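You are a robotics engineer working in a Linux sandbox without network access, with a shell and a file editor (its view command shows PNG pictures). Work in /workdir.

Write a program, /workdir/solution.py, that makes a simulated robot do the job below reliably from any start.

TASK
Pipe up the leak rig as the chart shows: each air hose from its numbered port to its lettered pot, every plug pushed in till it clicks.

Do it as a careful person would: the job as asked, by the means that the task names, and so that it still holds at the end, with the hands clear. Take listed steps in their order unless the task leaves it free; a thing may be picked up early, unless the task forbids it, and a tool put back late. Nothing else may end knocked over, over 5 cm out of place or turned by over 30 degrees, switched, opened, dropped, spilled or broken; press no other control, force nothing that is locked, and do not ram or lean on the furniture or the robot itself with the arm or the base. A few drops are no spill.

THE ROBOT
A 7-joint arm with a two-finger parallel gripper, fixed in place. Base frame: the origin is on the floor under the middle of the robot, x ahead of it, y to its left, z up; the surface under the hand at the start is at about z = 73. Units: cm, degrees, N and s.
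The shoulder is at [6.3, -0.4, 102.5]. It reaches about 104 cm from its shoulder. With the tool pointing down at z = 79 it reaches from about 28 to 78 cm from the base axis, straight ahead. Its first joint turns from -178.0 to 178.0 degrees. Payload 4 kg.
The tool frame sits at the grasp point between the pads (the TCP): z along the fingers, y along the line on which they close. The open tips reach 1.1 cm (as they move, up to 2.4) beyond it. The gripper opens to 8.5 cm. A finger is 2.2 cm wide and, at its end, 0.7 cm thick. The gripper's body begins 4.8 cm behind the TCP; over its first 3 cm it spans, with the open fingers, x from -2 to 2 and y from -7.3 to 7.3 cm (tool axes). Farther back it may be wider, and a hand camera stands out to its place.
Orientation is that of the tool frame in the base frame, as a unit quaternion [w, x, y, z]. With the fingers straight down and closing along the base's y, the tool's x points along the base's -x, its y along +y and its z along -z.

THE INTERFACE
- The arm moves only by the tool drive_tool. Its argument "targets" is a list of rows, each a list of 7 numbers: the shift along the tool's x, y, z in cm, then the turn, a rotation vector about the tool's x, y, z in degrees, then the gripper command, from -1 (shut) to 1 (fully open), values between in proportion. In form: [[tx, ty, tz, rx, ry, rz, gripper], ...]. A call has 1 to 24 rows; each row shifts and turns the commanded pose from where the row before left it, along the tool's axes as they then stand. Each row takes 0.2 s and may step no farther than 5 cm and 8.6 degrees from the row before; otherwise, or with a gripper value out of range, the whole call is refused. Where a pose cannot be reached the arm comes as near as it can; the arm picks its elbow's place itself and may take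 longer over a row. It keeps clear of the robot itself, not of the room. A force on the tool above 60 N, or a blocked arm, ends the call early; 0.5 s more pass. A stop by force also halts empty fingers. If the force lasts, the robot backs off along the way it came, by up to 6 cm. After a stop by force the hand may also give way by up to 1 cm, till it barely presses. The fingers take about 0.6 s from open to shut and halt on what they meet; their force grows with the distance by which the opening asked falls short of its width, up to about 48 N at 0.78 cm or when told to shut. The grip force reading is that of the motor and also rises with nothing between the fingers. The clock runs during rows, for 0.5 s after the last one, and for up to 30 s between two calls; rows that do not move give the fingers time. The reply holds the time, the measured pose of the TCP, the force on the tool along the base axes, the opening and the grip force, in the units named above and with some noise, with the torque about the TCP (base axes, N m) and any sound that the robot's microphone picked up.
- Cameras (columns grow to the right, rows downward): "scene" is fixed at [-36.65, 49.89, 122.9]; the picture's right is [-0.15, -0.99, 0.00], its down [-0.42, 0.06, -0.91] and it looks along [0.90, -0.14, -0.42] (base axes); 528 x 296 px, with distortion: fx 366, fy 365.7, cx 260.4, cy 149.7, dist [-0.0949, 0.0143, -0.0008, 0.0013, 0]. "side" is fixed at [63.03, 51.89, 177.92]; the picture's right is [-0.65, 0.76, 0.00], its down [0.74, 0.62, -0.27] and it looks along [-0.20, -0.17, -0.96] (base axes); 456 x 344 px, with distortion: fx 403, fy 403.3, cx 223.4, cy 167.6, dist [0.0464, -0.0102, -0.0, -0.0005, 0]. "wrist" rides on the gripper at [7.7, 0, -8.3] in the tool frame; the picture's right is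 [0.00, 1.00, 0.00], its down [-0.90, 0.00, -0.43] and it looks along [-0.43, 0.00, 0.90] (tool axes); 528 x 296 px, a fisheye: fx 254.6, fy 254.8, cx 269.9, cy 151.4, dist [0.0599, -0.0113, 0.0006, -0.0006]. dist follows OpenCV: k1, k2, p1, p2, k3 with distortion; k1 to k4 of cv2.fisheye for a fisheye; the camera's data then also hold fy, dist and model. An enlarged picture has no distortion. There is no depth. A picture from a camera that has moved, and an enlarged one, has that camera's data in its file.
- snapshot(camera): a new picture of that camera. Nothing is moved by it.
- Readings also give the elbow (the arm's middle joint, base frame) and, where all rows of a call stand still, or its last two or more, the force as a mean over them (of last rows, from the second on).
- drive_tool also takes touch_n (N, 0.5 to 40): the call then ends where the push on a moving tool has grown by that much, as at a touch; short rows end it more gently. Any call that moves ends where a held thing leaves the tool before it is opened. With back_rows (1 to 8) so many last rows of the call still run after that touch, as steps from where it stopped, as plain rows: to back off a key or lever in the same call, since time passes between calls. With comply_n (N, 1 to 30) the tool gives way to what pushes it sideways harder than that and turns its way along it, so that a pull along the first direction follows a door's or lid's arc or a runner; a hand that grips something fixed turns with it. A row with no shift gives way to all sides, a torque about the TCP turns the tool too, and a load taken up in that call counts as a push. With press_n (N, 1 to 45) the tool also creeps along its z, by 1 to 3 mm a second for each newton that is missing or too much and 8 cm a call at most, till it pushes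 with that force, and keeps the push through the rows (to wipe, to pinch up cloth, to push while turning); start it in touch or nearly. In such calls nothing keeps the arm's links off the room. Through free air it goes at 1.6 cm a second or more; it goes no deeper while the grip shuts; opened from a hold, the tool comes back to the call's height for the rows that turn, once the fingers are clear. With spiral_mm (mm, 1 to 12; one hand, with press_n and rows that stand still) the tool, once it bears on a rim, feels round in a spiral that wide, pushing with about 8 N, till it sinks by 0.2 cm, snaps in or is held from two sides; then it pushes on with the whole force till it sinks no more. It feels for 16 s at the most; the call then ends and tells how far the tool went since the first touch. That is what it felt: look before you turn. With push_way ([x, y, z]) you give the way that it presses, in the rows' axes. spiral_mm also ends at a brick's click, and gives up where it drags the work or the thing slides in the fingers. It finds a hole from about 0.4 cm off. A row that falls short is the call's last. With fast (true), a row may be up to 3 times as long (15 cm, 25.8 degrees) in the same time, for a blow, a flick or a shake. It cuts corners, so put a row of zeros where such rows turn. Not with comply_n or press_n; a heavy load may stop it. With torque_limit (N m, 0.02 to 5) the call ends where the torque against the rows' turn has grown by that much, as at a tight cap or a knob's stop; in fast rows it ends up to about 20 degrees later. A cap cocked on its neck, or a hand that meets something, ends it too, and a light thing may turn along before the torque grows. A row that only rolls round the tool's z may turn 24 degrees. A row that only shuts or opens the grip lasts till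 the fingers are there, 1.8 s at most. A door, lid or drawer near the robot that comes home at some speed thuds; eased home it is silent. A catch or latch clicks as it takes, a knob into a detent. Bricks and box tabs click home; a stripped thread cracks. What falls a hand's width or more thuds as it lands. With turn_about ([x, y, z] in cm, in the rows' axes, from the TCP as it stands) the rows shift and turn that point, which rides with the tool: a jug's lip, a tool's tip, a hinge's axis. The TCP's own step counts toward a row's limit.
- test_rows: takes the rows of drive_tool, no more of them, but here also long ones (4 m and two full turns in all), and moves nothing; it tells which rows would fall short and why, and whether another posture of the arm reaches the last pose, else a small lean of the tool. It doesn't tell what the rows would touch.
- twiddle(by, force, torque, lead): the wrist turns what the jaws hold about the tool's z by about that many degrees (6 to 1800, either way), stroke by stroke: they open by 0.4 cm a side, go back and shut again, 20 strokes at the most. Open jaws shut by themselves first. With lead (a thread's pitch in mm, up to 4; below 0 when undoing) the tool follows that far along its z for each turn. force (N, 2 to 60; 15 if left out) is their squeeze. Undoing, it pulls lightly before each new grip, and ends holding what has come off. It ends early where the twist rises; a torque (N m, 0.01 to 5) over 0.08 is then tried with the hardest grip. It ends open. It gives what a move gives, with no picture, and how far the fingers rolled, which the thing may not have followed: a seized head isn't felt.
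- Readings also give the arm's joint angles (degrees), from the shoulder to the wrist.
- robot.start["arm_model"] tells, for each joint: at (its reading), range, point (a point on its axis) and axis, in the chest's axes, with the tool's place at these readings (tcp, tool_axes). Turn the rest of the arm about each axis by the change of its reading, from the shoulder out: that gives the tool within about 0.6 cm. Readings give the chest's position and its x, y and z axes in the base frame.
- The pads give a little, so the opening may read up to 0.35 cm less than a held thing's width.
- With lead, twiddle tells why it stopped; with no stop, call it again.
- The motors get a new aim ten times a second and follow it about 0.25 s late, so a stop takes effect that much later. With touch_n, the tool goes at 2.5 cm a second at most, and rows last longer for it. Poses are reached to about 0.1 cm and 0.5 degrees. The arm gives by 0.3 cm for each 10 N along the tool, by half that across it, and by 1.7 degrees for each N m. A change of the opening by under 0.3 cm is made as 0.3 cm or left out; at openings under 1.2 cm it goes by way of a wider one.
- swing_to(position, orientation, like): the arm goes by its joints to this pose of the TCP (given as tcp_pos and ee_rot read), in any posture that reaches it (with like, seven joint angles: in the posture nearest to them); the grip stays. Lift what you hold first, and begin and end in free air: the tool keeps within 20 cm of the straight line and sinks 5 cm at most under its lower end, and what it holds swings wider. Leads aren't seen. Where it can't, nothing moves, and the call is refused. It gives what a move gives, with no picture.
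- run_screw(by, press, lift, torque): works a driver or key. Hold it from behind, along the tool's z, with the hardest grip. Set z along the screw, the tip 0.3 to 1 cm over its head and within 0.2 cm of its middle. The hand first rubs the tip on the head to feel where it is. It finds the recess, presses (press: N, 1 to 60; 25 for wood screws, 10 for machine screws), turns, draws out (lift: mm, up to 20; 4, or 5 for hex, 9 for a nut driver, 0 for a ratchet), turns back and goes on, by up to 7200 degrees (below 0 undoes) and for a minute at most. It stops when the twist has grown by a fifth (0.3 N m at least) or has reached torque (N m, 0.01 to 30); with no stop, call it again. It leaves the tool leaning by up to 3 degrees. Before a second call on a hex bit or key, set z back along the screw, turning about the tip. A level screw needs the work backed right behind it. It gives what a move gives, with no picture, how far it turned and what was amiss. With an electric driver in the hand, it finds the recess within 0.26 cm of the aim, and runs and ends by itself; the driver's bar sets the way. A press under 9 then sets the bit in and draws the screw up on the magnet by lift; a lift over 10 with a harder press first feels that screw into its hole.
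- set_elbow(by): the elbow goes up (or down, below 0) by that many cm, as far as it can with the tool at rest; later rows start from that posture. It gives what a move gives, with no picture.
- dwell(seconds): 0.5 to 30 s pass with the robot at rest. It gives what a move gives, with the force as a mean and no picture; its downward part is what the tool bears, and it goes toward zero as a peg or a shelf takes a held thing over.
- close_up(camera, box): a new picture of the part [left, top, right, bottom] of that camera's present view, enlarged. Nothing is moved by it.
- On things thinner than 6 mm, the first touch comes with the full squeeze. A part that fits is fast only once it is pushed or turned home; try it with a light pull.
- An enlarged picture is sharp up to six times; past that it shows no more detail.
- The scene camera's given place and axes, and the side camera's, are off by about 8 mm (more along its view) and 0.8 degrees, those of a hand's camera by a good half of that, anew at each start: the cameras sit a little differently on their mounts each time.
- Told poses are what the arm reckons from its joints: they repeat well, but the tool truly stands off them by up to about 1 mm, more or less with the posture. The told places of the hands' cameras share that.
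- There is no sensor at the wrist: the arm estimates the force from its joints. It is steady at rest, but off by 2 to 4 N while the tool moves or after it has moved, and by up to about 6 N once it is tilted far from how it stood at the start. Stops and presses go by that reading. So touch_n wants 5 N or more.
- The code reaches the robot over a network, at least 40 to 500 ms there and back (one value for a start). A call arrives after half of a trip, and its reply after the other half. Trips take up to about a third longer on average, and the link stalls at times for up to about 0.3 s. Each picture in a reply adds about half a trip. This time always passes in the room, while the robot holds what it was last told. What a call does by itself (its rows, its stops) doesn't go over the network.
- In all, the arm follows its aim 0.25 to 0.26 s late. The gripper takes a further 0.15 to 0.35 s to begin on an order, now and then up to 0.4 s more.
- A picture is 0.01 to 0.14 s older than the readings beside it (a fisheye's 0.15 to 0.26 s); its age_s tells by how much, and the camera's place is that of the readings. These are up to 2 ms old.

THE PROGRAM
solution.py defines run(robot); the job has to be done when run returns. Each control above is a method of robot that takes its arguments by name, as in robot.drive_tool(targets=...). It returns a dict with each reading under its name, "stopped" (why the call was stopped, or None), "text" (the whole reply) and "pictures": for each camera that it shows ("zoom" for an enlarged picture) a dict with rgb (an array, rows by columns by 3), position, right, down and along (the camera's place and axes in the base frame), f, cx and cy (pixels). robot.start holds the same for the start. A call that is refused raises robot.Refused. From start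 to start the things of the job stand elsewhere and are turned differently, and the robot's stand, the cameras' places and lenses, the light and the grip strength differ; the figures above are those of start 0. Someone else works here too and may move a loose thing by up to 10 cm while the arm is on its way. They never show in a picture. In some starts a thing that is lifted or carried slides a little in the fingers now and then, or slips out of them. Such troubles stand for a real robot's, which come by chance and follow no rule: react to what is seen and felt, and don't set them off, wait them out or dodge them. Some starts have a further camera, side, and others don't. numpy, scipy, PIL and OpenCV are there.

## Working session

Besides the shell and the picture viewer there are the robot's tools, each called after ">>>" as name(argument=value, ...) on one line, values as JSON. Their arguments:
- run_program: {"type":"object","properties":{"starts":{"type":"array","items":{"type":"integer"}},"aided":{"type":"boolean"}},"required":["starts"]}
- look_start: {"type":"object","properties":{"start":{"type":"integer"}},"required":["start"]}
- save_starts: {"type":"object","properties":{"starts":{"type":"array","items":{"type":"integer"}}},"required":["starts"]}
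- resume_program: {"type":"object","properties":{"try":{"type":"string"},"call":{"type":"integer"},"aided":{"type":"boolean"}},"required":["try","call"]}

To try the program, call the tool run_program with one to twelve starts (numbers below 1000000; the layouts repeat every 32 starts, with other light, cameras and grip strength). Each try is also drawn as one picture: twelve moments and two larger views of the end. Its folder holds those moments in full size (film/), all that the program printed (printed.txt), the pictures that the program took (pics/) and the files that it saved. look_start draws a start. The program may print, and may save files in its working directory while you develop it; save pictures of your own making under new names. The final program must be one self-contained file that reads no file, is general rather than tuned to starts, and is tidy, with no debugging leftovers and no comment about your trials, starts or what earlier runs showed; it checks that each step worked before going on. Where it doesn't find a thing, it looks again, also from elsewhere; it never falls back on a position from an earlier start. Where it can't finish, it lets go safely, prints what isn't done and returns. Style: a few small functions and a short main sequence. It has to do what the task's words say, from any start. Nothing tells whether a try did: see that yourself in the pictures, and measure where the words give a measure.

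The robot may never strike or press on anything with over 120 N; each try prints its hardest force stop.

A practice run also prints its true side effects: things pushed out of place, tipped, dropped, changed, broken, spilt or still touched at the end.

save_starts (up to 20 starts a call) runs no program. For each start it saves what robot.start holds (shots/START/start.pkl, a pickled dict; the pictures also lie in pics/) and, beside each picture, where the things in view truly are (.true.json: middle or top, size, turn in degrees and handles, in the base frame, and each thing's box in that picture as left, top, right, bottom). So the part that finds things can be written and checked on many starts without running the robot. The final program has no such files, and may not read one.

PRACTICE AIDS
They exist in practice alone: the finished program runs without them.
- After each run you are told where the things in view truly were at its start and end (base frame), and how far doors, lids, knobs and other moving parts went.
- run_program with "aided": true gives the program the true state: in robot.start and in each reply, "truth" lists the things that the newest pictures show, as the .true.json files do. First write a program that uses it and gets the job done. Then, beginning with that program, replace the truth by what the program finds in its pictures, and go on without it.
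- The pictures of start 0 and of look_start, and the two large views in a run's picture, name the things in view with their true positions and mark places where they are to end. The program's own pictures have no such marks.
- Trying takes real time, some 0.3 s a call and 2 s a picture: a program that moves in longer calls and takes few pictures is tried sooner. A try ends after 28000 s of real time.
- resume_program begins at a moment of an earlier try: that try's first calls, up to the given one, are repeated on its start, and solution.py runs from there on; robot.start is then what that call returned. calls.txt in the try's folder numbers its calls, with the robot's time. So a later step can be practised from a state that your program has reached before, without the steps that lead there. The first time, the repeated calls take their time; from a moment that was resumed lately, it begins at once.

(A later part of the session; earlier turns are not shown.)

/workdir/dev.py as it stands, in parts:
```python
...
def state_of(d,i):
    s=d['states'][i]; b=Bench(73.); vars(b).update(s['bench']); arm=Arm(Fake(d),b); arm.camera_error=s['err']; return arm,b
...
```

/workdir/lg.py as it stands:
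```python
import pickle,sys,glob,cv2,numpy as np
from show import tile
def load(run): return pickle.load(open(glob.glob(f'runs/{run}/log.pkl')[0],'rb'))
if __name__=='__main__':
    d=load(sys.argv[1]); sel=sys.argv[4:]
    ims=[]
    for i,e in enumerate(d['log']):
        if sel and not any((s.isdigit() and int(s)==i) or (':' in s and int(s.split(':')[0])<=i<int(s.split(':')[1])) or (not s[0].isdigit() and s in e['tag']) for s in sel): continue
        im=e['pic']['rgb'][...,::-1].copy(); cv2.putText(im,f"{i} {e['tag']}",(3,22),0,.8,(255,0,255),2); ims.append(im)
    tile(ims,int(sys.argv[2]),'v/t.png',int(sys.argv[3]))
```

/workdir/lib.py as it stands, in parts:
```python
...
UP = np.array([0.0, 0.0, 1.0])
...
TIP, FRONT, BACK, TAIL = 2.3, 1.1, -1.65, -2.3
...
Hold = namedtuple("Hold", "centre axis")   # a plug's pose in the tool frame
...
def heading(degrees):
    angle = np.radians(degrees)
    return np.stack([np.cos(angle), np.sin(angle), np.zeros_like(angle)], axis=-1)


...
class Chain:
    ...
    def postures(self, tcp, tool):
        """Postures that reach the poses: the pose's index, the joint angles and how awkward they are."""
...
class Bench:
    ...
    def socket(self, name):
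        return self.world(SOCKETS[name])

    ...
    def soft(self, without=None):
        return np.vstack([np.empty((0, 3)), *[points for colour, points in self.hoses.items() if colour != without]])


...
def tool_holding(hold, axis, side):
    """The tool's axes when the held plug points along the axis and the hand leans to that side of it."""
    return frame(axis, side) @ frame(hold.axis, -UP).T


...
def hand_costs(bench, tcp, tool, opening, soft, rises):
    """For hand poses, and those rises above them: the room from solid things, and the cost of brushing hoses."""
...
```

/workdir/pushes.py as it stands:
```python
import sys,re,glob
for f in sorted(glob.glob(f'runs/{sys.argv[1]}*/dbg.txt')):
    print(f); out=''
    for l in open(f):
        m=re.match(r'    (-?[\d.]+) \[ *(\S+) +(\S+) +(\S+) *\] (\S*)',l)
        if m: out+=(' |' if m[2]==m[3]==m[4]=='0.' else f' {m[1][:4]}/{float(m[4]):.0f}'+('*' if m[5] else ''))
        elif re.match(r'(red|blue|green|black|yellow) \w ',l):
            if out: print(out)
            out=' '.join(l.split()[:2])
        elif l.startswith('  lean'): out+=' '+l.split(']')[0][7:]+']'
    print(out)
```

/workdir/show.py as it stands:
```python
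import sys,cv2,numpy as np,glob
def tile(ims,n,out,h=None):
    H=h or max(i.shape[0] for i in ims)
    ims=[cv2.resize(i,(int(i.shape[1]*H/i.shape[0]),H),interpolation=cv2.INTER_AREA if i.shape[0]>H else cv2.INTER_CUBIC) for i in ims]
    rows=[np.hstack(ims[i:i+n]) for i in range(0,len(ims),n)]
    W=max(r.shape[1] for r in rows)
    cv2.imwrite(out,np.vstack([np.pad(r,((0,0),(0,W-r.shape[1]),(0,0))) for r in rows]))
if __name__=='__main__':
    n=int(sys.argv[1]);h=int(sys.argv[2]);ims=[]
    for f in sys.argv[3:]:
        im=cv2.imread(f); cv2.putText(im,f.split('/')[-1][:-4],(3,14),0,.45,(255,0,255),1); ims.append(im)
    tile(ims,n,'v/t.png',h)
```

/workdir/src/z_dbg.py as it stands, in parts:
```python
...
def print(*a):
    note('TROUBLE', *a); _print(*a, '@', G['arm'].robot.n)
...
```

```bash
cd /workdir && grep -v '^    -\?[0-9]' runs/018_start0/dbg.txt | sed 's/array(//g; s/\])/]/g' | cut -c1-230; cat dev.py
```

```text
rig [ 42.42  36.7   73.08 -44.79   0.05   0.24  -0.05  -0.07  -0.39   0.03] 67 0.005152559253466861 0.023251961446509692
== state 0 call 67 t=154 real=100
yellow D [([20.43,  2.16,  0.78], [-0.97, -0.22,  0.  ], 1.0), ([21.42, -2.1 ,  0.75], [-0.97, -0.22, -0.  ], 1.0)] (50, 3.4, 0.0, 3.5, [  3.,  76., -15.,  41., -11.,  94., 140.])
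  last look [-0.    0.02 -0.  ] 0.012 1.0
  short -0.04 None [-0.9 -1.3 -0.6]
  hold [-0.04 -0.05  0.08] [-0. -0.  0.] 1.0 [-0.03  0.03  0.01]
  lean [-1.    0.09  0.  ] far end [26.29  4.51  0.75] [61.24 71.78  0.02 36.75 45.46 93.28 62.28]
  hold [-0.11 -0.05  0.02] [ 0.01 -0.01 -0.01] 1.0 [ 0.17  0.05 -0.01]
   heard snap @ 126
== state 1 call 131 t=267 real=205
yellow 2 [([23.31, 10.44,  0.96], [ 0.77, -0.59, -0.22], 1.0)] (42, 2.6, -0.23, 3.2, [  41.,   76.,    0.,   37.,   35.,   82., -140.])
  last look [-0.06  0.   -0.03] 0.012 1.0
  short 0.0 None [ 1.6  1.4 -1.1]
  hold [-1.02  0.1  -0.73] [-0.03 -0.03  0.03] 1.0 [-0.06 -0.11 -0.01]
TROUBLE yellow hose, socket 2: socket 2 can't be reached with this hold
== state 2 call 165 t=333 real=274
yellow 2 [([16.48, 20.13,  2.12], [ 0.43, -0.01, -0.9 ], 1.0)] (35, 3.4, -0.16, 1.6, [ 27.,  67.,  -0.,  45., -12.,  58., -87.])
  last look [-0.06  0.1  -0.02] 0.045 1.0
  short -0.03 None [-2.1  0.3 -2.7]
TROUBLE yellow hose, socket 2: the fingers closed to 0.0 cm, which is not the plug alone
== state 3 call 190 t=380 real=328
yellow 2 [([15.72, 16.3 ,  2.44], [ 0.89,  0.01, -0.46], 0.94)] (50, 2.6, 0.11, 3.7, [ 38.,  75.,   0.,  26.,  13.,  83., -80.])
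  last look [-0.    0.06  0.13] 0.075 1.0
  short -0.02 None [ 0.4  1.9 -0.4]
TROUBLE yellow hose, socket 2: the fingers closed to 0.08 cm, which is not the plug alone
   !! out of reach [38.4, 75.6, 5.2, 2.2, 7.1, 105.5, -80.5]
== state 4 call 218 t=437 real=401
yellow 2 [([18.4 , 16.21,  1.09], [ 0.93, -0.08, -0.37], 1.0)] (50, 3.4, -0.11, 6.4, [  38.,   65.,   -0.,   52.,   22.,   58., -103.])
  last look [ 0.01  0.02 -0.03] 0.005 1.0
  short -0.02 None [-0.1  2.4 -0.6]
  hold [0.17 0.07 0.35] [ 0.04 -0.05 -0.05] 0.93 [-0.02 -0.14  0.01]
  lean [-1.    0.09  0.  ] far end [ 6.   13.    6.05] [76.43 64.56  0.03 61.47 40.61 92.41 40.66]
  hold [-0.09 -0.06 -0.07] [ 0.01 -0.02 -0.02] 0.99 [0.03 0.08 0.09]
   heard snap @ 312
== state 5 call 331 t=616 real=585
black 5 [([-22.52,  13.36,   0.65], [1.  , 0.  , 0.01], 0.93), ([-22.53,  17.76,   0.67], [1.  , 0.  , 0.01], 0.92)] None
  fetch (-90, 2.6, 0.0, 1.5, [65., 70., -0., 40.,  0., 70., 71.])
  last look [-0.02  0.03 -0.04] 0.021 1.0
  short -0.01 None [ 0.6  1.  -0.2]
  lay at [33.    9.    0.75] [0.71 0.7  0.  ] 1.435770241041801 [  8.13  69.88 -32.01  38.36  30.66  77.14 152.14]
== state 6 call 373 t=694 real=664
black 5 [([32.71,  8.73,  0.75], [ 0.51,  0.85, -0.07], 0.9)] (35, 3.4, -0.01, 1.5, [ 18.,  57.,  -0., 108.,  -5., -36.,   1.])
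  last look [0.01 0.01 0.  ] 0.001 1.0
  short 0.01 None [-0.1  1.1 -1.7]
  hold [-0.04  0.08  0.  ] [ 0.04 -0.   -0.03] 0.98 [-0.03 -0.09  0.03]
  lean [ 0.42 -0.91  0.  ] far end [31.09 10.93  0.75] [ 13.12  36.36   0.04 117.28 -84.12  30.97 -46.33]
  hold [0.02 0.05 0.01] [ 0.02 -0.   -0.01] 0.97 [-0.01 -0.08  0.01]
   heard snap @ 428
== state 7 call 433 t=789 real=769
black C [([20.95, 11.62,  0.76], [ 0.97,  0.23, -0.08], 0.86)] (50, 3.4, -0.0, 3.0, [ 52.,  61.,  17.,  75.,  31.,  40., -99.])
  last look [-0.01 -0.04 -0.01] 0.002 0.91
  short 0.0 None [ 1.1  2.1 -1.5]
  hold [-0.02  0.09  0.03] [ 0.  0. -0.] 0.98 [ 0.03 -0.12  0.03]
  lean [-0.91 -0.42  0.  ] far end [12.    0.    4.05] [68.53 56.27  0.01 74.57 58.77 64.5  56.94]
  hold [-0.07 -0.05 -0.01] [-0.01  0.01  0.01] 1.0 [ 0.09  0.   -0.06]
   heard snap @ 486
== state 8 call 503 t=909 real=883
red 1 [([-20.51,   0.54,   0.72], [ 0.98, -0.2 , -0.  ], 0.97), ([-21.41,  -3.76,   0.7 ], [ 0.98, -0.2 , -0.  ], 0.97)] (42, 3.4, 0.0, 3.1, [  90.,   80.,   15.,   37.,   15.,  101., -140.])
  last look [-0.06  0.04  0.03] 0.027 1.0
  short 0.01 None [ 2.   4.3 -0.2]
  hold [-0.03  0.09  0.01] [-0.  0.  0.] 0.96 [ 0.02 -0.11 -0.05]
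  lean [ 1.   -0.09  0.  ] far end [-29.4   13.46   0.75] [ 45.75  48.09  20.19  94.25 -62.99  68.49 -40.3 ]
  hold [-0.09  0.29 -0.04] [ 0.08  0.06 -0.08] 0.43 [ 0.05 -0.24 -0.06]
   heard snap @ 585
== state 9 call 590 t=1049 real=1065
red B [([-25.17,  13.6 ,   0.97], [-0.23,  0.94, -0.24], 0.96)] (35, 3.4, -0.01, 1.2, [ 58.,  57., -18.,  98., -46., -23.,  47.])
  last look [-0.05  0.02  0.06] 0.009 0.99
  short 0.04 None [-0.2 -1.5 -3.2]
  hold [-0.05  0.05  0.07] [ 0.03  0.   -0.02] 1.0 [ 0.08 -0.11  0.03]
  lean [-1.   -0.08  0.  ] far end [-12.    -0.     4.05] [67.46 65.24  0.01 42.42 35.16 86.   65.68]
  hold [-0.01 -0.08  0.05] [ 0.06  0.02 -0.05] 0.86 [ 0.06  0.12 -0.04]
   heard snap @ 647
== state 10 call 664 t=1175 real=1184
green A [([-23.81,   5.57,   0.73], [ 1.  ,  0.08, -0.  ], 0.95), ([-24.27,   9.89,   0.74], [ 0.99,  0.11, -0.  ], 0.93)] (50, 3.4, -0.0, 3.7, [  87.,   81.,   15.,   28.,   18.,   94., -124.])
  last look [-0.04  0.04  0.01] 0.007 0.99
  short -0.03 None [ 0.6  1.3 -0.2]
  hold [-0.02  0.12  0.04] [-0.  0.  0.] 0.83 [ 0.   -0.13 -0.02]
  lean [ 0.08 -1.    0.  ] far end [-33.27   7.39   0.75] [  43.8    43.84  -22.13  114.33  -33.48  -32.71 -145.46]
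   !! refused swing_to it found no way there; nothing moved
TROUBLE green hose, socket A: the arm can't swing there: it found no way there; nothing moved
== state 11 call 711 t=1262 real=1266
green A [([-23.47,   5.1 ,   1.17], [ 0.86,  0.29, -0.42], 0.95), ([-23.91,   9.35,   0.74], [ 0.97,  0.24, -0.  ], 0.94)] (35, 3.4, -0.0, 0.6, [  82.,   65.,    0.,   58.,   31.,   70., -122.])
  last look [-0.05  0.03  0.02] 0.004 0.99
  short 0.05 None [-0.6  2.2 -0.5]
  hold [-0.02  0.15  0.04] [ 0.07 -0.   -0.06] 0.84 [ 0.03 -0.15  0.01]
  lean [1.   0.08 0.  ] far end [-33.82  10.21   0.75] [ 37.09  64.24   0.02  47.31 -39.74  81.69 -66.39]
  hold [-0.05  0.13  0.03] [ 0.01  0.   -0.01] 0.3 [ 0.06 -0.14  0.01]
   heard snap @ 768
== state 12 call 773 t=1361 real=1397
green 3 [([-30.  ,  16.5 ,   0.76], [-0.77,  0.64, -0.04], 0.93)] (35, 3.4, -0.01, 1.5, [ 56.,  63.,  -0.,  89.,  64., -35., -33.])
  last look [-0.06  0.03  0.03] 0.016 0.9
  short -0.06 None [ 0.3 -2.5 -2.8]
  hold [-0.06 -0.    0.07] [ 0.02 -0.   -0.01] 0.88 [0.07 0.03 0.02]
  lean [ 0.57 -0.82  0.  ] far end [-12.    13.     6.05] [ 45.58  35.92  25.46 121.05  88.89 -42.33 133.67]
  hold [-0.01  0.13  0.03] [ 0.02 -0.   -0.01] 0.39 [ 0.07 -0.09 -0.09]
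   heard snap @ 825
== state 13 call 845 t=1493 real=1512
blue E [([24.06, 19.87,  0.68], [-0.95, -0.3 , -0.01], 0.99), ([25.42, 15.68,  0.69], [-0.95, -0.31, -0.  ], 0.98)] None
  fetch (-105, 3.4, -0.0, 1.2, [ 30.,  67.,  -0.,  48.,  15.,  57., -64.])
  last look [-0.02  0.02 -0.02] 0.007 1.0
  short -0.02 None [-0.9  1.5 -0.4]
  lay at [33.    6.    0.75] [1.   0.08 0.  ] 1.3329268696707255 [  9.93  73.49   0.01  25.41 -11.46  90.89 130.86]
   !! out of reach [9.4, 77.0, 0.8, 2.3, -12.7, 110.1, 127.4]
== state 14 call 886 t=1567 real=1589
blue E [([31.07, -0.88,  0.72], [ 0.97, -0.23,  0.  ], 0.99), ([32.88,  5.94,  0.76], [ 1.  , -0.03, -0.03], 0.98)] (35, 3.4, 0.0, 2.0, [  39.,   68.,    0.,   73.,   68.,   60., -133.])
  last look [-0.02  0.03  0.02] 0.002 1.0
  short 0.02 None [ 0.5  3.6 -1.8]
  hold [-0.06  0.12  0.  ] [ 0.02 -0.01 -0.01] 0.96 [-0.04 -0.09 -0.11]
  lean [-1.   -0.08  0.  ] far end [33.27 18.61  0.75] [52.25 57.66  0.01 59.43 39.22 69.78 71.44]
  hold [-0.03 -0.07 -0.09] [ 0.11 -0.02 -0.1 ] 0.92 [ 0.02  0.09 -0.04]
   !! drive_tool stopped in row 3: the arm was blocked (hand on something outside); the commanded pose is now the measured one @ 953
   heard snap @ 971
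== state 15 call 976 t=1719 real=1806
blue 4 [([29.84, 12.91,  0.76], [ 0.82,  0.57, -0.01], 0.99)] (35, 3.4, -0.01, 1.6, [ 36.,  62.,   0.,  94., -65., -40.,  27.])
  last look [-0.05  0.   -0.  ] 0.006 1.0
  short 0.01 None [ 0.7  2.8 -2. ]
  hold [-0.05  0.11  0.07] [ 0.02  0.   -0.01] 0.88 [ 0.01 -0.09 -0.01]
  lean [ 0.42 -0.91  0.  ] far end [12.   13.    6.05] [ 21.91  33.99   0.05 121.69 -93.67  26.23 -43.96]
   !! refused swing_to it found no way there; nothing moved
TROUBLE blue hose, socket 4: the arm can't swing there: it found no way there; nothing moved
== state 16 call 1019 t=1802 real=1904
blue 4 [([35.15,  9.23,  1.04], [ 0.79, -0.49, -0.37], 0.97)] (42, 3.4, -0.11, 1.9, [  32.,   74.,   16.,   37.,   13.,   72., -111.])
  last look [-0.03  0.07 -0.02] 0.009 1.0
  short -0.03 None [ 1.   3.  -1.2]
  hold [-0.05  0.11 -0.03] [ 0.03  0.   -0.03] 1.0 [-0.07 -0.16 -0.07]
  lean [ 0.57 -0.82  0.  ] far end [12.   13.    6.05] [ 14.85  39.31   0.05 119.67 -91.64  39.48 -30.82]
  hold [-0.06  0.1  -0.1 ] [ 0.01 -0.   -0.01] 1.0 [ 0.04 -0.12  0.13]
   heard snap @ 1071
from lib import *
from lg import load
from show import tile
import glob,sys,time
np.set_printoptions(precision=2,suppress=True,linewidth=170)
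def bench_of(d):
    b=Bench(73.); b.origin,b.axes,b.chart,b.found=d['origin'],d['axes'],d['chart'],True; return b
def view_of(d,e): return View(e['pic'],e['tcp'],e['tool'],e['width']).corrected(d['err'])
def draw(v,plugs,b=None):
    im=np.ascontiguousarray(v.rgb[...,::-1].astype(np.uint8))
    if b is not None:
        for x,y in v.project(b.soft()).astype(int):
            if 0<=x<im.shape[1] and 0<=y<im.shape[0]: im[y,x]=(255,0,255)
    Y,X=np.mgrid[:im.shape[0],:im.shape[1]]; R=v.ray(np.stack([X,Y],-1).reshape(-1,2).astype(float))
    for p in plugs:
        for m,c in zip(silhouette(v.position,R,p.centre,p.axis,.01),((255,255,0),(255,255,255))):
            cv2.drawContours(im,cv2.findContours((m>.5).reshape(X.shape).astype(np.uint8),cv2.RETR_LIST,cv2.CHAIN_APPROX_NONE)[0],-1,c,1)
    cv2.drawContours(im,cv2.findContours(1-v.clear,cv2.RETR_LIST,cv2.CHAIN_APPROX_NONE)[0],-1,(0,255,0),1)
    return im
class Fake:
    Refused=KeyError
    def __init__(s,d): s.start=d['start']
def state_of(d,i):
    s=d['states'][i]; b=Bench(73.); vars(b).update(s['bench']); arm=Arm(Fake(d),b); arm.camera_error=s['err']; return arm,b
def scan_views(d,i):
    c=d['states'][i]['call']; L=[e for e in d['log'] if e['tag'].startswith('scan') and int(e['tag'].split('@')[1])>c][:3]
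    return L,[view_of(d,e) for e in L]
def cloud(b,path='v/c.png',plugs=()):
    S=11; im=np.full((S*(45+28),S*110,3),235,np.uint8); col=dict(red=(0,0,220),yellow=(0,190,220),green=(0,160,0),blue=(220,60,0),black=(0,0,0))
    top=lambda p:(int((p[0]+55)*S),int((33-p[1])*S)); side=lambda p:(int((p[0]+55)*S),int((72-p[2])*S))
    for n,s in SOCKETS.items(): cv2.circle(im,top(s),8,(120,120,120),1); cv2.circle(im,side(s),5,(120,120,120),1)
    if b.chart is not None:
        a,c=[b.local(b.chart[0]+k*21*b.chart[1][:,0]) for k in(-1,1)]; cv2.line(im,top(a),top(c),(120,120,0),2)
    for c,P in b.hoses.items():
        for p in b.local(P): cv2.circle(im,top(p),1,col[c],-1); cv2.circle(im,side(p),1,col[c],-1)
    for p in plugs: cv2.line(im,top(b.local(p.centre-2.3*p.axis)),top(b.local(p.centre+2.3*p.axis)),(255,0,255),1)
    cv2.imwrite(path,im)
```

View /workdir/start0/pics/000_scene.png

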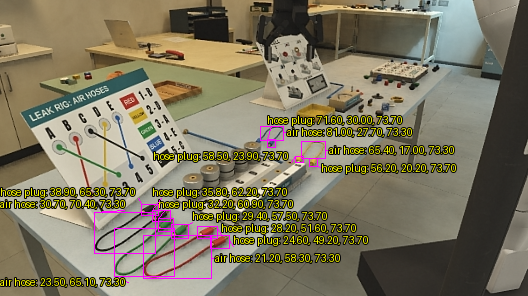

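```bash
cd /workdir && ls runs/018_start0 runs/018_start0/film; grep -v '^    -\?[0-9]' runs/018_start5/dbg.txt | sed 's/array(//g; s/\])/]/g' | cut -c1-230; python3 lg.py 018_start0 4 300 S-
```

```text
runs/018_start0:
calls.txt
dbg.txt
film
film.png
log.pkl
pics
printed.txt
solution.py

runs/018_start0/film:
00_0s.png
01_53s.png
02_105s.png
03_194s.png
04_300s.png
05_462s.png
06_669s.png
07_828s.png
08_1019s.png
09_1321s.png
10_1629s.png
11_1928s.png
rig [ 38.77  40.42  73.05 -45.16  -0.42   0.16   0.27   0.    -0.36   0.23] 68 0.007643911431041783 0.03431951752737411
== state 0 call 67 t=143 real=95
yellow D [([22.67, -3.04,  0.75], [-1.  , -0.08, -0.  ], 1.0), ([22.29,  1.33,  0.76], [-1.  , -0.08,  0.  ], 1.0)] (35, 3.4, 0.0, 2.4, [ -1.,  80., -15.,  45., -23.,  96., 138.])
  last look [-0.03  0.01  0.05] 0.008 1.0
  short -0.04 None [ 1.2 -0.9 -1.7]
  hold [-0.03 -0.02  0.07] [ 0.01 -0.   -0.01] 1.0 [-0.05  0.04 -0.21]
  lean [-1.    0.08  0.  ] far end [26.35  4.64  0.75] [60.9  67.07  0.01 37.65 33.1  89.73 64.63]
  hold [-0.05 -0.03 -0.2 ] [ 0.01 -0.01 -0.01] 0.88 [-0.01  0.05  0.01]
   heard snap @ 151
== state 1 call 156 t=279 real=236
yellow 2 [([25.81, 11.13,  1.16], [ 0.78, -0.51, -0.37], 1.0)] (35, 3.4, -0.22, 2.4, [  43.,   74.,    0.,   40.,   34.,   80., -140.])
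  last look [-0.19  0.75 -0.27] 0.032 1.0
TROUBLE yellow hose, socket 2: the plug is no longer where it was seen
== state 2 call 181 t=328 real=272
yellow 2 [([25.12, 10.76,  1.03], [ 0.8 , -0.54, -0.27], 1.0)] (35, 2.6, -0.23, 3.1, [  45.,   78.,    0.,   33.,   37.,   87., -141.])
  last look [ 0.01  0.18 -0.02] 0.043 1.0
  short 0.49 None [ 0.  -1.1  6.7]
TROUBLE yellow hose, socket 2: the fingers met something before they were round the plug
== state 3 call 205 t=371 real=314
yellow 2 [([17.76, 13.04,  1.15], [ 0.68, -0.62, -0.38], 1.0)] None
  fetch (90, 3.4, 0.01, 2.6, [ 24.,  59.,  -0.,  70., -29.,  47., -93.])
  last look [0.   0.02 0.04] 0.025 1.0
  short 0.19 None [ 0.4 -0.7  2.1]
  lay at [25.08  2.05  0.75] [ 0.87 -0.5   0.  ] 0.0 [ 25.01  49.72  -0.01  77.11  -0.04  53.16 -99.99]
== state 4 call 243 t=432 real=371
yellow 2 [([17.2 ,  9.94,  1.42], [ 0.53, -0.68, -0.51], 1.0)] None
  fetch (-60, 2.6, -0.34, 5.4, [ 28.,  78.,   0.,  21., -11.,  98.,  67.])
   !! swing_to the held thing left the tool; the commanded pose is now the measured one @ 258
TROUBLE yellow hose, socket 2: a swing was stopped: the held thing left the tool; the commanded pose is now the measured one
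   !! out of reach [35.2, 81.2, 2.2, 9.2, 4.6, 117.6, 5.1]
== state 5 call 263 t=468 real=394
yellow 2 [([17.16,  9.96,  1.39], [ 0.53, -0.67, -0.52], 1.0)] None
  fetch (-60, 2.6, -0.34, 4.3, [ 28.,  78.,   0.,  23., -11.,  97.,  67.])
   !! swing_to the force on the tool passed its limit at 60 N (the readings are from after the stop); the commanded pose is now the measured one @ 278
TROUBLE yellow hose, socket 2: a swing was stopped: the force on the tool passed its limit at 60 N (the readings are from after the stop); the commanded pose is now the measured one
   !! out of reach [26.7, 87.7, -133.6, 1.9, 117.5, 116.2, 57.4]
== state 6 call 283 t=509 real=428
yellow 2 [([17.49,  9.38,  1.22], [ 0.57, -0.69, -0.45], 1.0)] None
  fetch (-105, 2.0, -0.36, 5.0, [ 12.,  70.,   0.,  60., -48.,  73., 100.])
  last look [ 0.05  0.03 -0.07] 0.024 1.0
  short -0.06 None [ 1.4 -0.2 -0.9]
  lay at [25.08  2.05  0.75] [ 0.87 -0.5   0.  ] 0.0 [ 16.57  49.64  -0.    79.64 -19.35  51.91 100.59]
TROUBLE gave up
```

View /workdir/v/t.png

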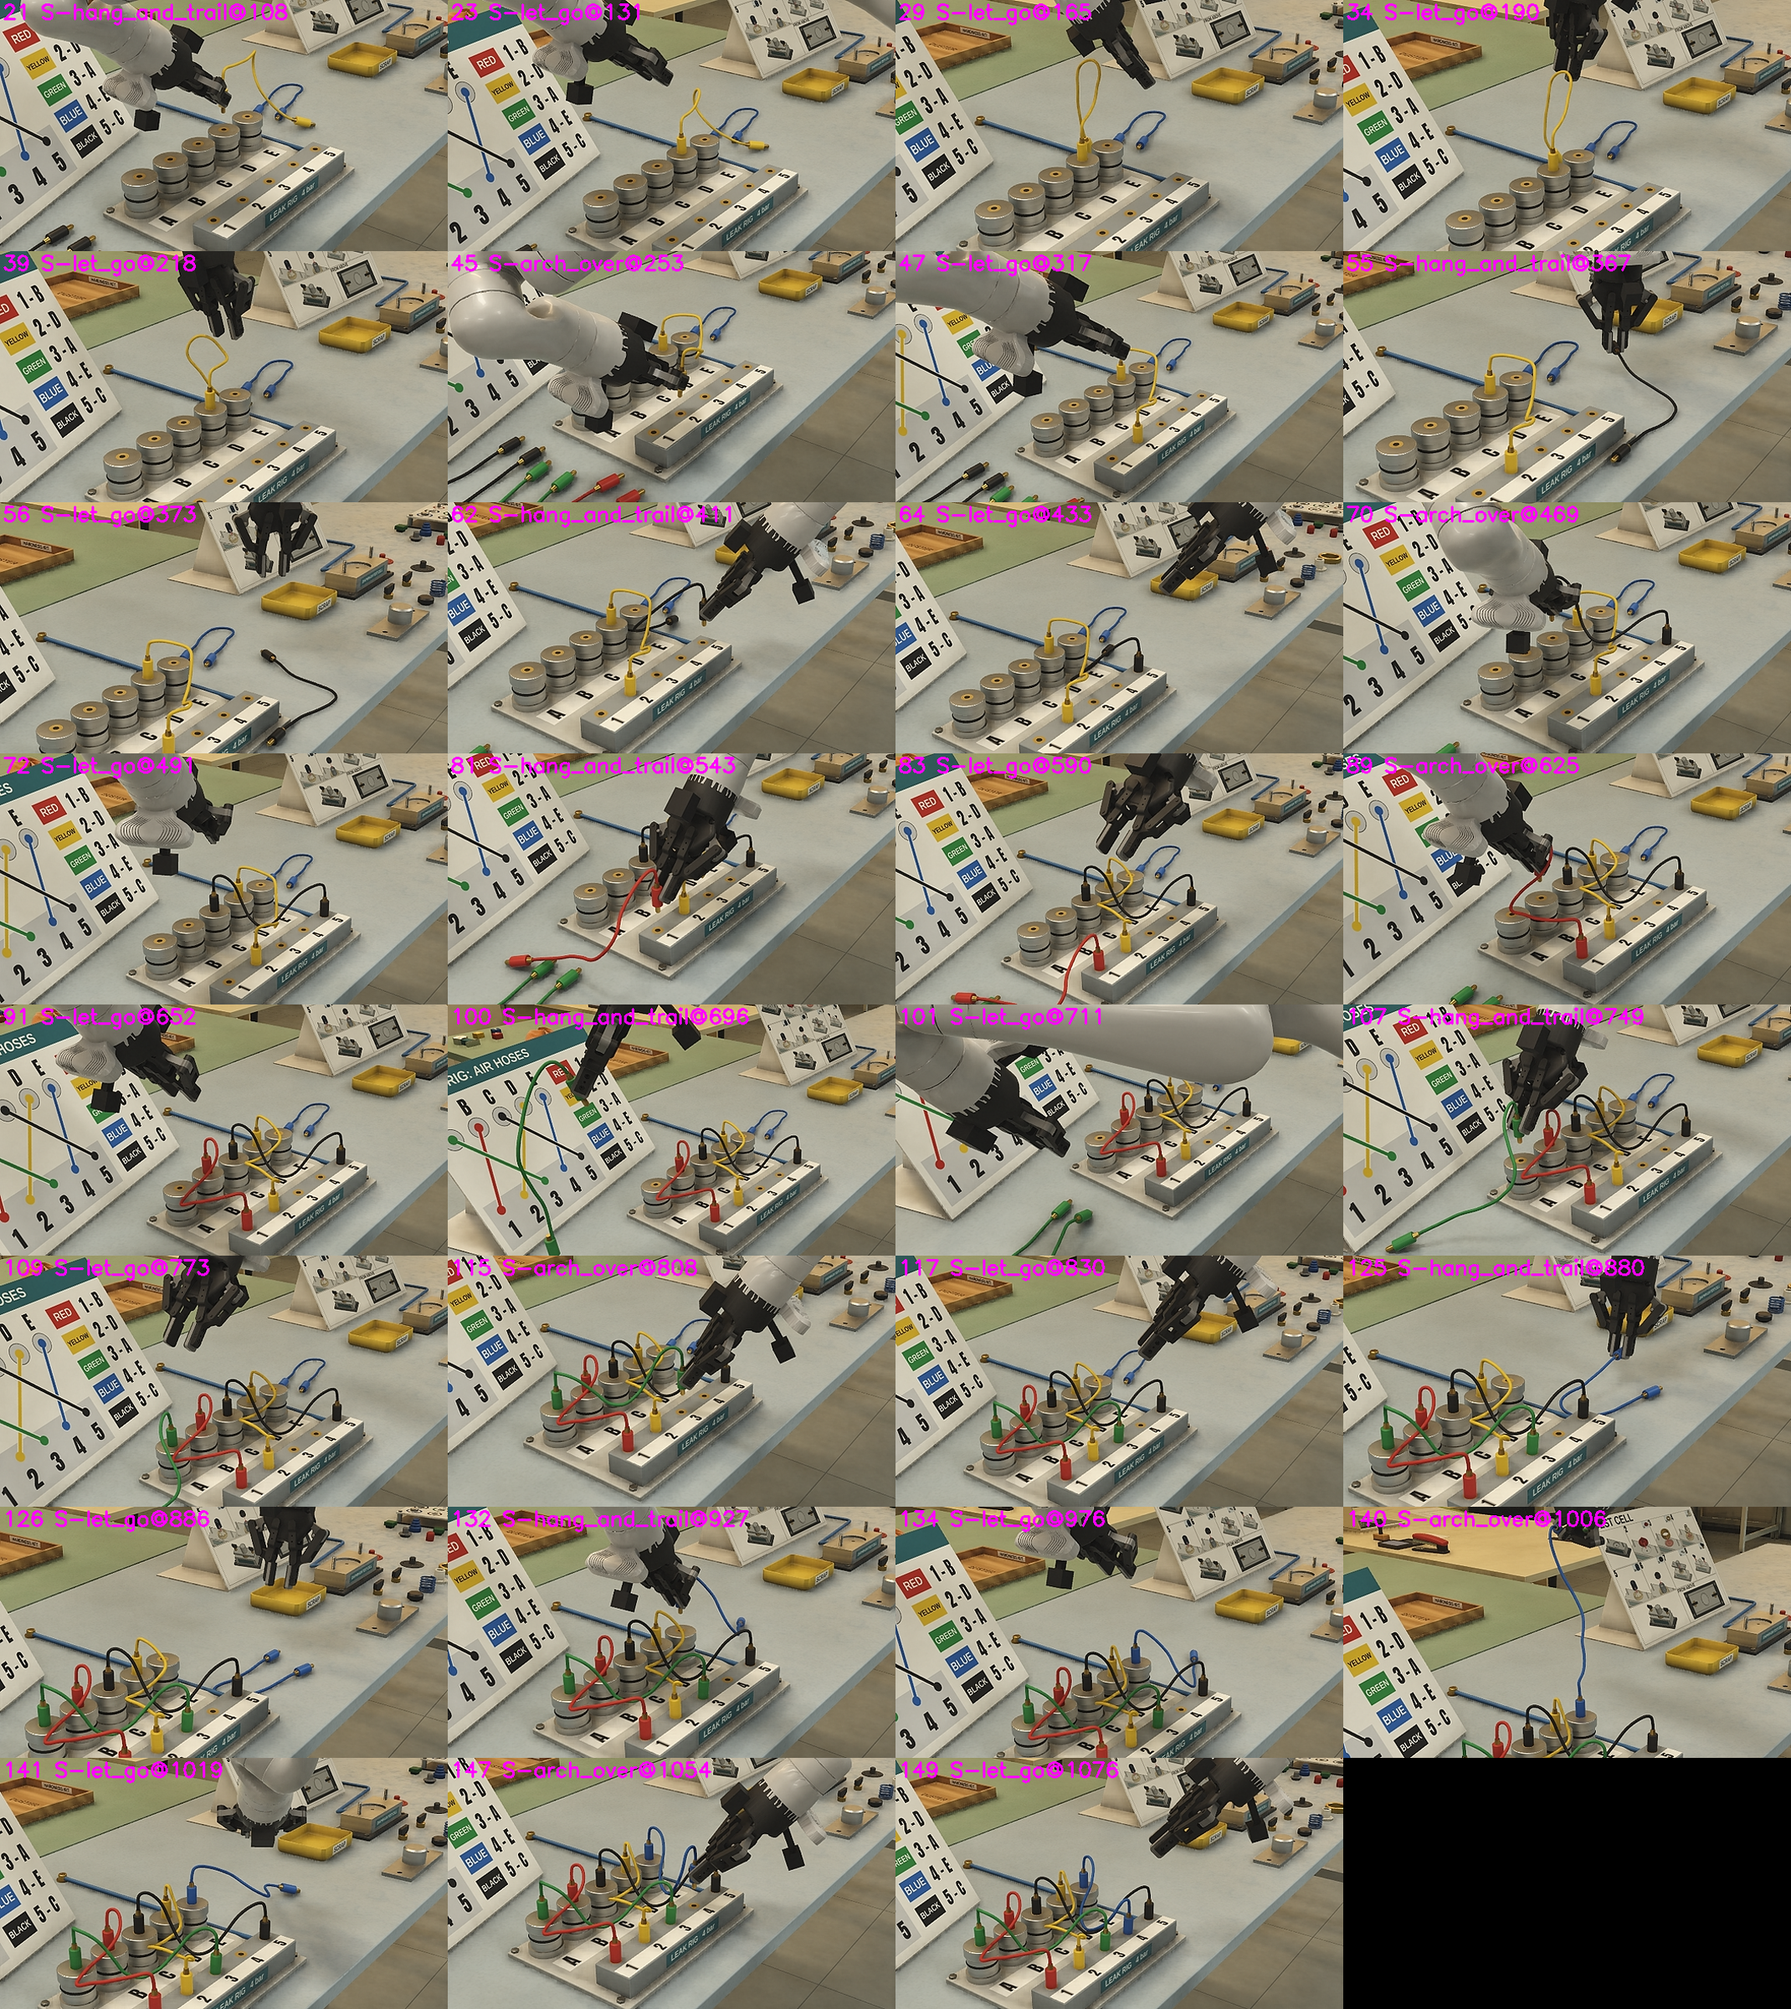

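```bash
cd /workdir && python3 pushes.py 018; cat > feas.py <<'E'
from dev import *
import lib
def hold_at2(slant, depth):
    sine, cosine = np.sin(np.radians(slant)), np.cos(np.radians(slant))
    axis, back = np.array([sine, 0, cosine]), np.array([cosine, 0, -sine])
    corners = np.array([[-0.8, 0, 2.05], [0.8, 0, 2.05]])
    return Hold(axis * ((corners @ axis).max() + 0.85 - FRONT) + back * ((corners @ back).min() - 0.3 + depth), axis)
d=load('018_start0')
for st in (0,1,6,7,8,9,11,12,14,15):
    arm,b=state_of(d,st); col,s=d['states'][st]['args'][:2]; arm.opening=arm.width=1.5
    print(col,s)
    for sl in (35,50,58,66,74,-58,-74):
        h=hold_at2(abs(sl),.6)
        if sl<0: h=Hold(*(np.array(h)*[-1,-1,1]))
        leans=heading(np.arange(0,360,10))@b.axes.T; tool=tool_holding(h,-UP,leans); tcp=b.socket(s)+UP*FRONT-tool@h.centre
        room,br=hand_costs(b,tcp+.4*UP,tool,2.6,b.soft(),(0,2,5))
        i,q,aw=arm.chain.postures(tcp+4*UP,tool); ok=arm.room(q,slice(-8,None))>1
        A=np.array([aw[(i==k)&ok].min() if ((i==k)&ok).any() else 99 for k in range(36)])
        c=A+.8*br
        print('%4d'%sl,''.join('#' if room[k]<=0 else '.' if A[k]>90 else str(min(9,int(c[k]))) for k in range(36)))
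E
python3 feas.py
```

```text
runs/018_start0/dbg.txt
yellow D [-1.    0.09  0.  ] | 0.09/-0 0.22/1 0.29/3 0.33/5 0.39/7 0.61/7 0.64/10 0.68/12 0.72/15 0.72/17 0.82/21 0.83/24 1.24/23*
yellow 2
yellow 2
yellow 2
yellow 2 [-1.    0.09  0.  ] | 0.06/-1 0.07/3 0.06/6 0.07/10 0.07/14 | 0.05/-1 0.05/3 0.05/6 0.06/10 0.05/13 | 0.05/-1 0.16/0 0.24/3 0.28/6 0.34/8 0.38/11 0.4/13 0.5/17 0.58/20 0.58/25 0.58/28 0.6/34 0.61/38 1.1/37 1.44/38 1.52/39 1.59/44 1.59/48 1.59/53 1.6/56 | 0.27/0 0.43/2 0.64/3 0.78/5 0.79/6 0.8/10 0.82/14 0.81/17 0.82/22 0.86/28 1.19/29*
black 5
black 5 [ 0.42 -0.91  0.  ] | 0.07/0 0.25/2 0.34/5 0.39/6 0.44/7 0.66/8 0.68/11 0.7/12 0.77/17 0.83/20 0.91/25 1.35/21*
black C [-0.91 -0.42  0.  ] | 0.06/-0 0.2/0 0.29/2 0.38/6 0.54/6 0.64/6 0.65/9 0.72/11 0.75/13 0.81/16 1.07/16 1.23/19*
red 1 [ 1.   -0.09  0.  ] | 0.03/2 0.18/2 0.26/4 0.31/7 0.36/8 0.44/10 0.47/15 0.63/16 0.63/21 0.64/27 0.72/30 0.73/35 0.95/35 1.07/38 1.16/42 1.21/47 1.21/50 1.23/55 | 0.3/2 0.48/2 0.65/4 0.68/5 0.69/9 0.71/11 0.71/14 0.74/17 0.75/22 0.76/25 0.79/32 0.81/37 0.82/41 1.18/40*
red B [-1.   -0.08  0.  ] | 0.08/-1 0.2/-0 0.3/3 0.35/5 0.42/7 0.44/9 0.65/9 0.66/11 0.69/13 0.71/16 0.76/20 0.82/22 0.83/25 0.83/28 1.11/30 1.12/33 1.25/37*
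green A [ 0.08 -1.    0.  ]
green A [1.   0.08 0.  ] | 0.09/-1 0.23/1 0.24/1 0.29/2 0.4/5 0.42/6 0.5/9 0.68/11 0.69/13 0.72/15 0.78/19 0.82/22 1.04/24 1.3/23*
green 3 [ 0.57 -0.82  0.  ] | 0.04/-1 0.2/-1 0.33/2 0.36/6 0.45/9 0.67/9 0.68/12 0.71/14 0.73/17 0.82/20 0.99/23 1.26/24*
blue E
blue E [-1.   -0.08  0.  ] | 0.04/0 0.17/2 0.17/4 0.35/4 0.41/6 0.45/9 0.62/10 0.62/12 0.63/16 0.71/19 0.72/22 0.74/26 0.86/28 0.87/33 0.88/38 1.12/36 1.13/40 1.13/43 1.12/47 1.12/51 | 0.44/-2 0.61/-2 0.82/-1 0.95/1 0.97/4 0.96/6 0.98/8 0.98/11 0.99/13 1.0/16 1.01/19 1.03/24 1.18/26*
blue 4 [ 0.42 -0.91  0.  ]
blue 4 [ 0.57 -0.82  0.  ] | 0.05/0 0.2/0 0.28/2 0.34/5 0.42/7 0.46/10 0.68/9 0.7/13 0.72/16 0.79/21 0.84/25 1.24/24*
runs/018_start5/dbg.txt
yellow D [-1.    0.08  0.  ] | 0.04/-0 0.27/1 0.38/4 0.39/4 0.55/6 0.71/7 0.73/8 0.75/11 0.81/13 0.87/15 0.92/18 1.14/20 1.14/24 1.14/28 1.14/32 1.14/35 1.13/39 1.14/42 1.14/46 1.14/50 1.14/53 | 0.27/-0 0.47/-0 0.67/1 0.84/1 0.94/4 0.96/6 0.95/8 0.95/10 0.96/12 0.99/16 1.0/20 1.14/22*
yellow 2
yellow 2
yellow 2
yellow 2
yellow 2
yellow 2
yellow D
  35 0...............20000000000000000000
  50 1................0000000000000000000
  58 .........#####...###0000000000000000
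  66 .........######..###000#########0000
  74 ........#############00###########00
 -58 .........#####...3000000000000000000
 -74 ........########.###0000000000000000
yellow 2
  35 000000012...100000000000000000000000
  50 0000##########.100000000001121000000
  58 ##0###########..10000000012...1000##
  66 ##0###########...000000001....1000##
  74 ####################################
 -58 0000............10000000012...100000
 -74 ##0.##########...100000001....1000##
black 5
  35 000002.....##00000000000000000000000
  50 001.....#######100100000111100000000
  58 00......#######21####0012..210000000
  66 02......########1####0012...10000000
  74 ####################################
 -58 00.........##.32111000001..210000000
 -74 0......########43####0002...10000000
black C
  35 00...............0000000000000000000
  50 0...#.............0000000#000001#000
  58 ##.###..######...###0000##00001###1#
  66 ######.#########.###000#############
  74 ######.#########.###000#############
 -58 1..###..######....0000000000001###11
 -74 ######.#########.###0000##22012#####
red 1
  35 02432001.....20000000000000000000000
  50 0556#######.....1000000000011111#100
  58 ##6########......00000000012..1#####
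  66 ############.....2000000001...2#####
  74 ####################################
 -58 266###...........00000000012..1###10
 -74 ##############....000000001...2#####
red B
  35 114...............000000000012232111
  50 #3..#....####.....1000000#013455#533
  58 ##.###.########....00000##0#345###4#
  66 ################...0000#############
  74 #################..0000#############
 -58 ##.###.########....000000001235###4#
 -74 #################..00000#####46#####
green A
  35 001...............100000000000001000
  50 #1..#...######.....0000000000#11#221
  58 ##.###.########....00000000#0#####4#
  66 ################...2000000##########
  74 #################...000001##########
 -58 ##.###.########....000000000000###2#
 -74 #################...000000##########
green 3
  35 024443##.#.##21000000000000000000000
  50 #023###########212#111#1011211000000
  58 ##25############2#######12...10000##
  66 ########################12...21000##
  74 ####################################
 -58 ##25..##########2###1###01...100001#
 -74 ########################02...2000###
blue E
  35 1...............10000020000000000000
  50 ..............#..0#123#2110000000000
  58 ..........##.###.###5###211#00000000
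  66 ..........###################0000002
  74 ..........####################00000.
 -58 ..........##.###.###4###211000000000
 -74 ..........##############54###000000.
blue 4
  35 322235##.#9##77776431000000000001222
  50 3224###########998#411#011211000#223
  58 333#############9#######2...210###33
  66 3#######################2....10#####
  74 ####################################
 -58 333#############9###2###1...210###33
 -74 ########################2...310#####
```

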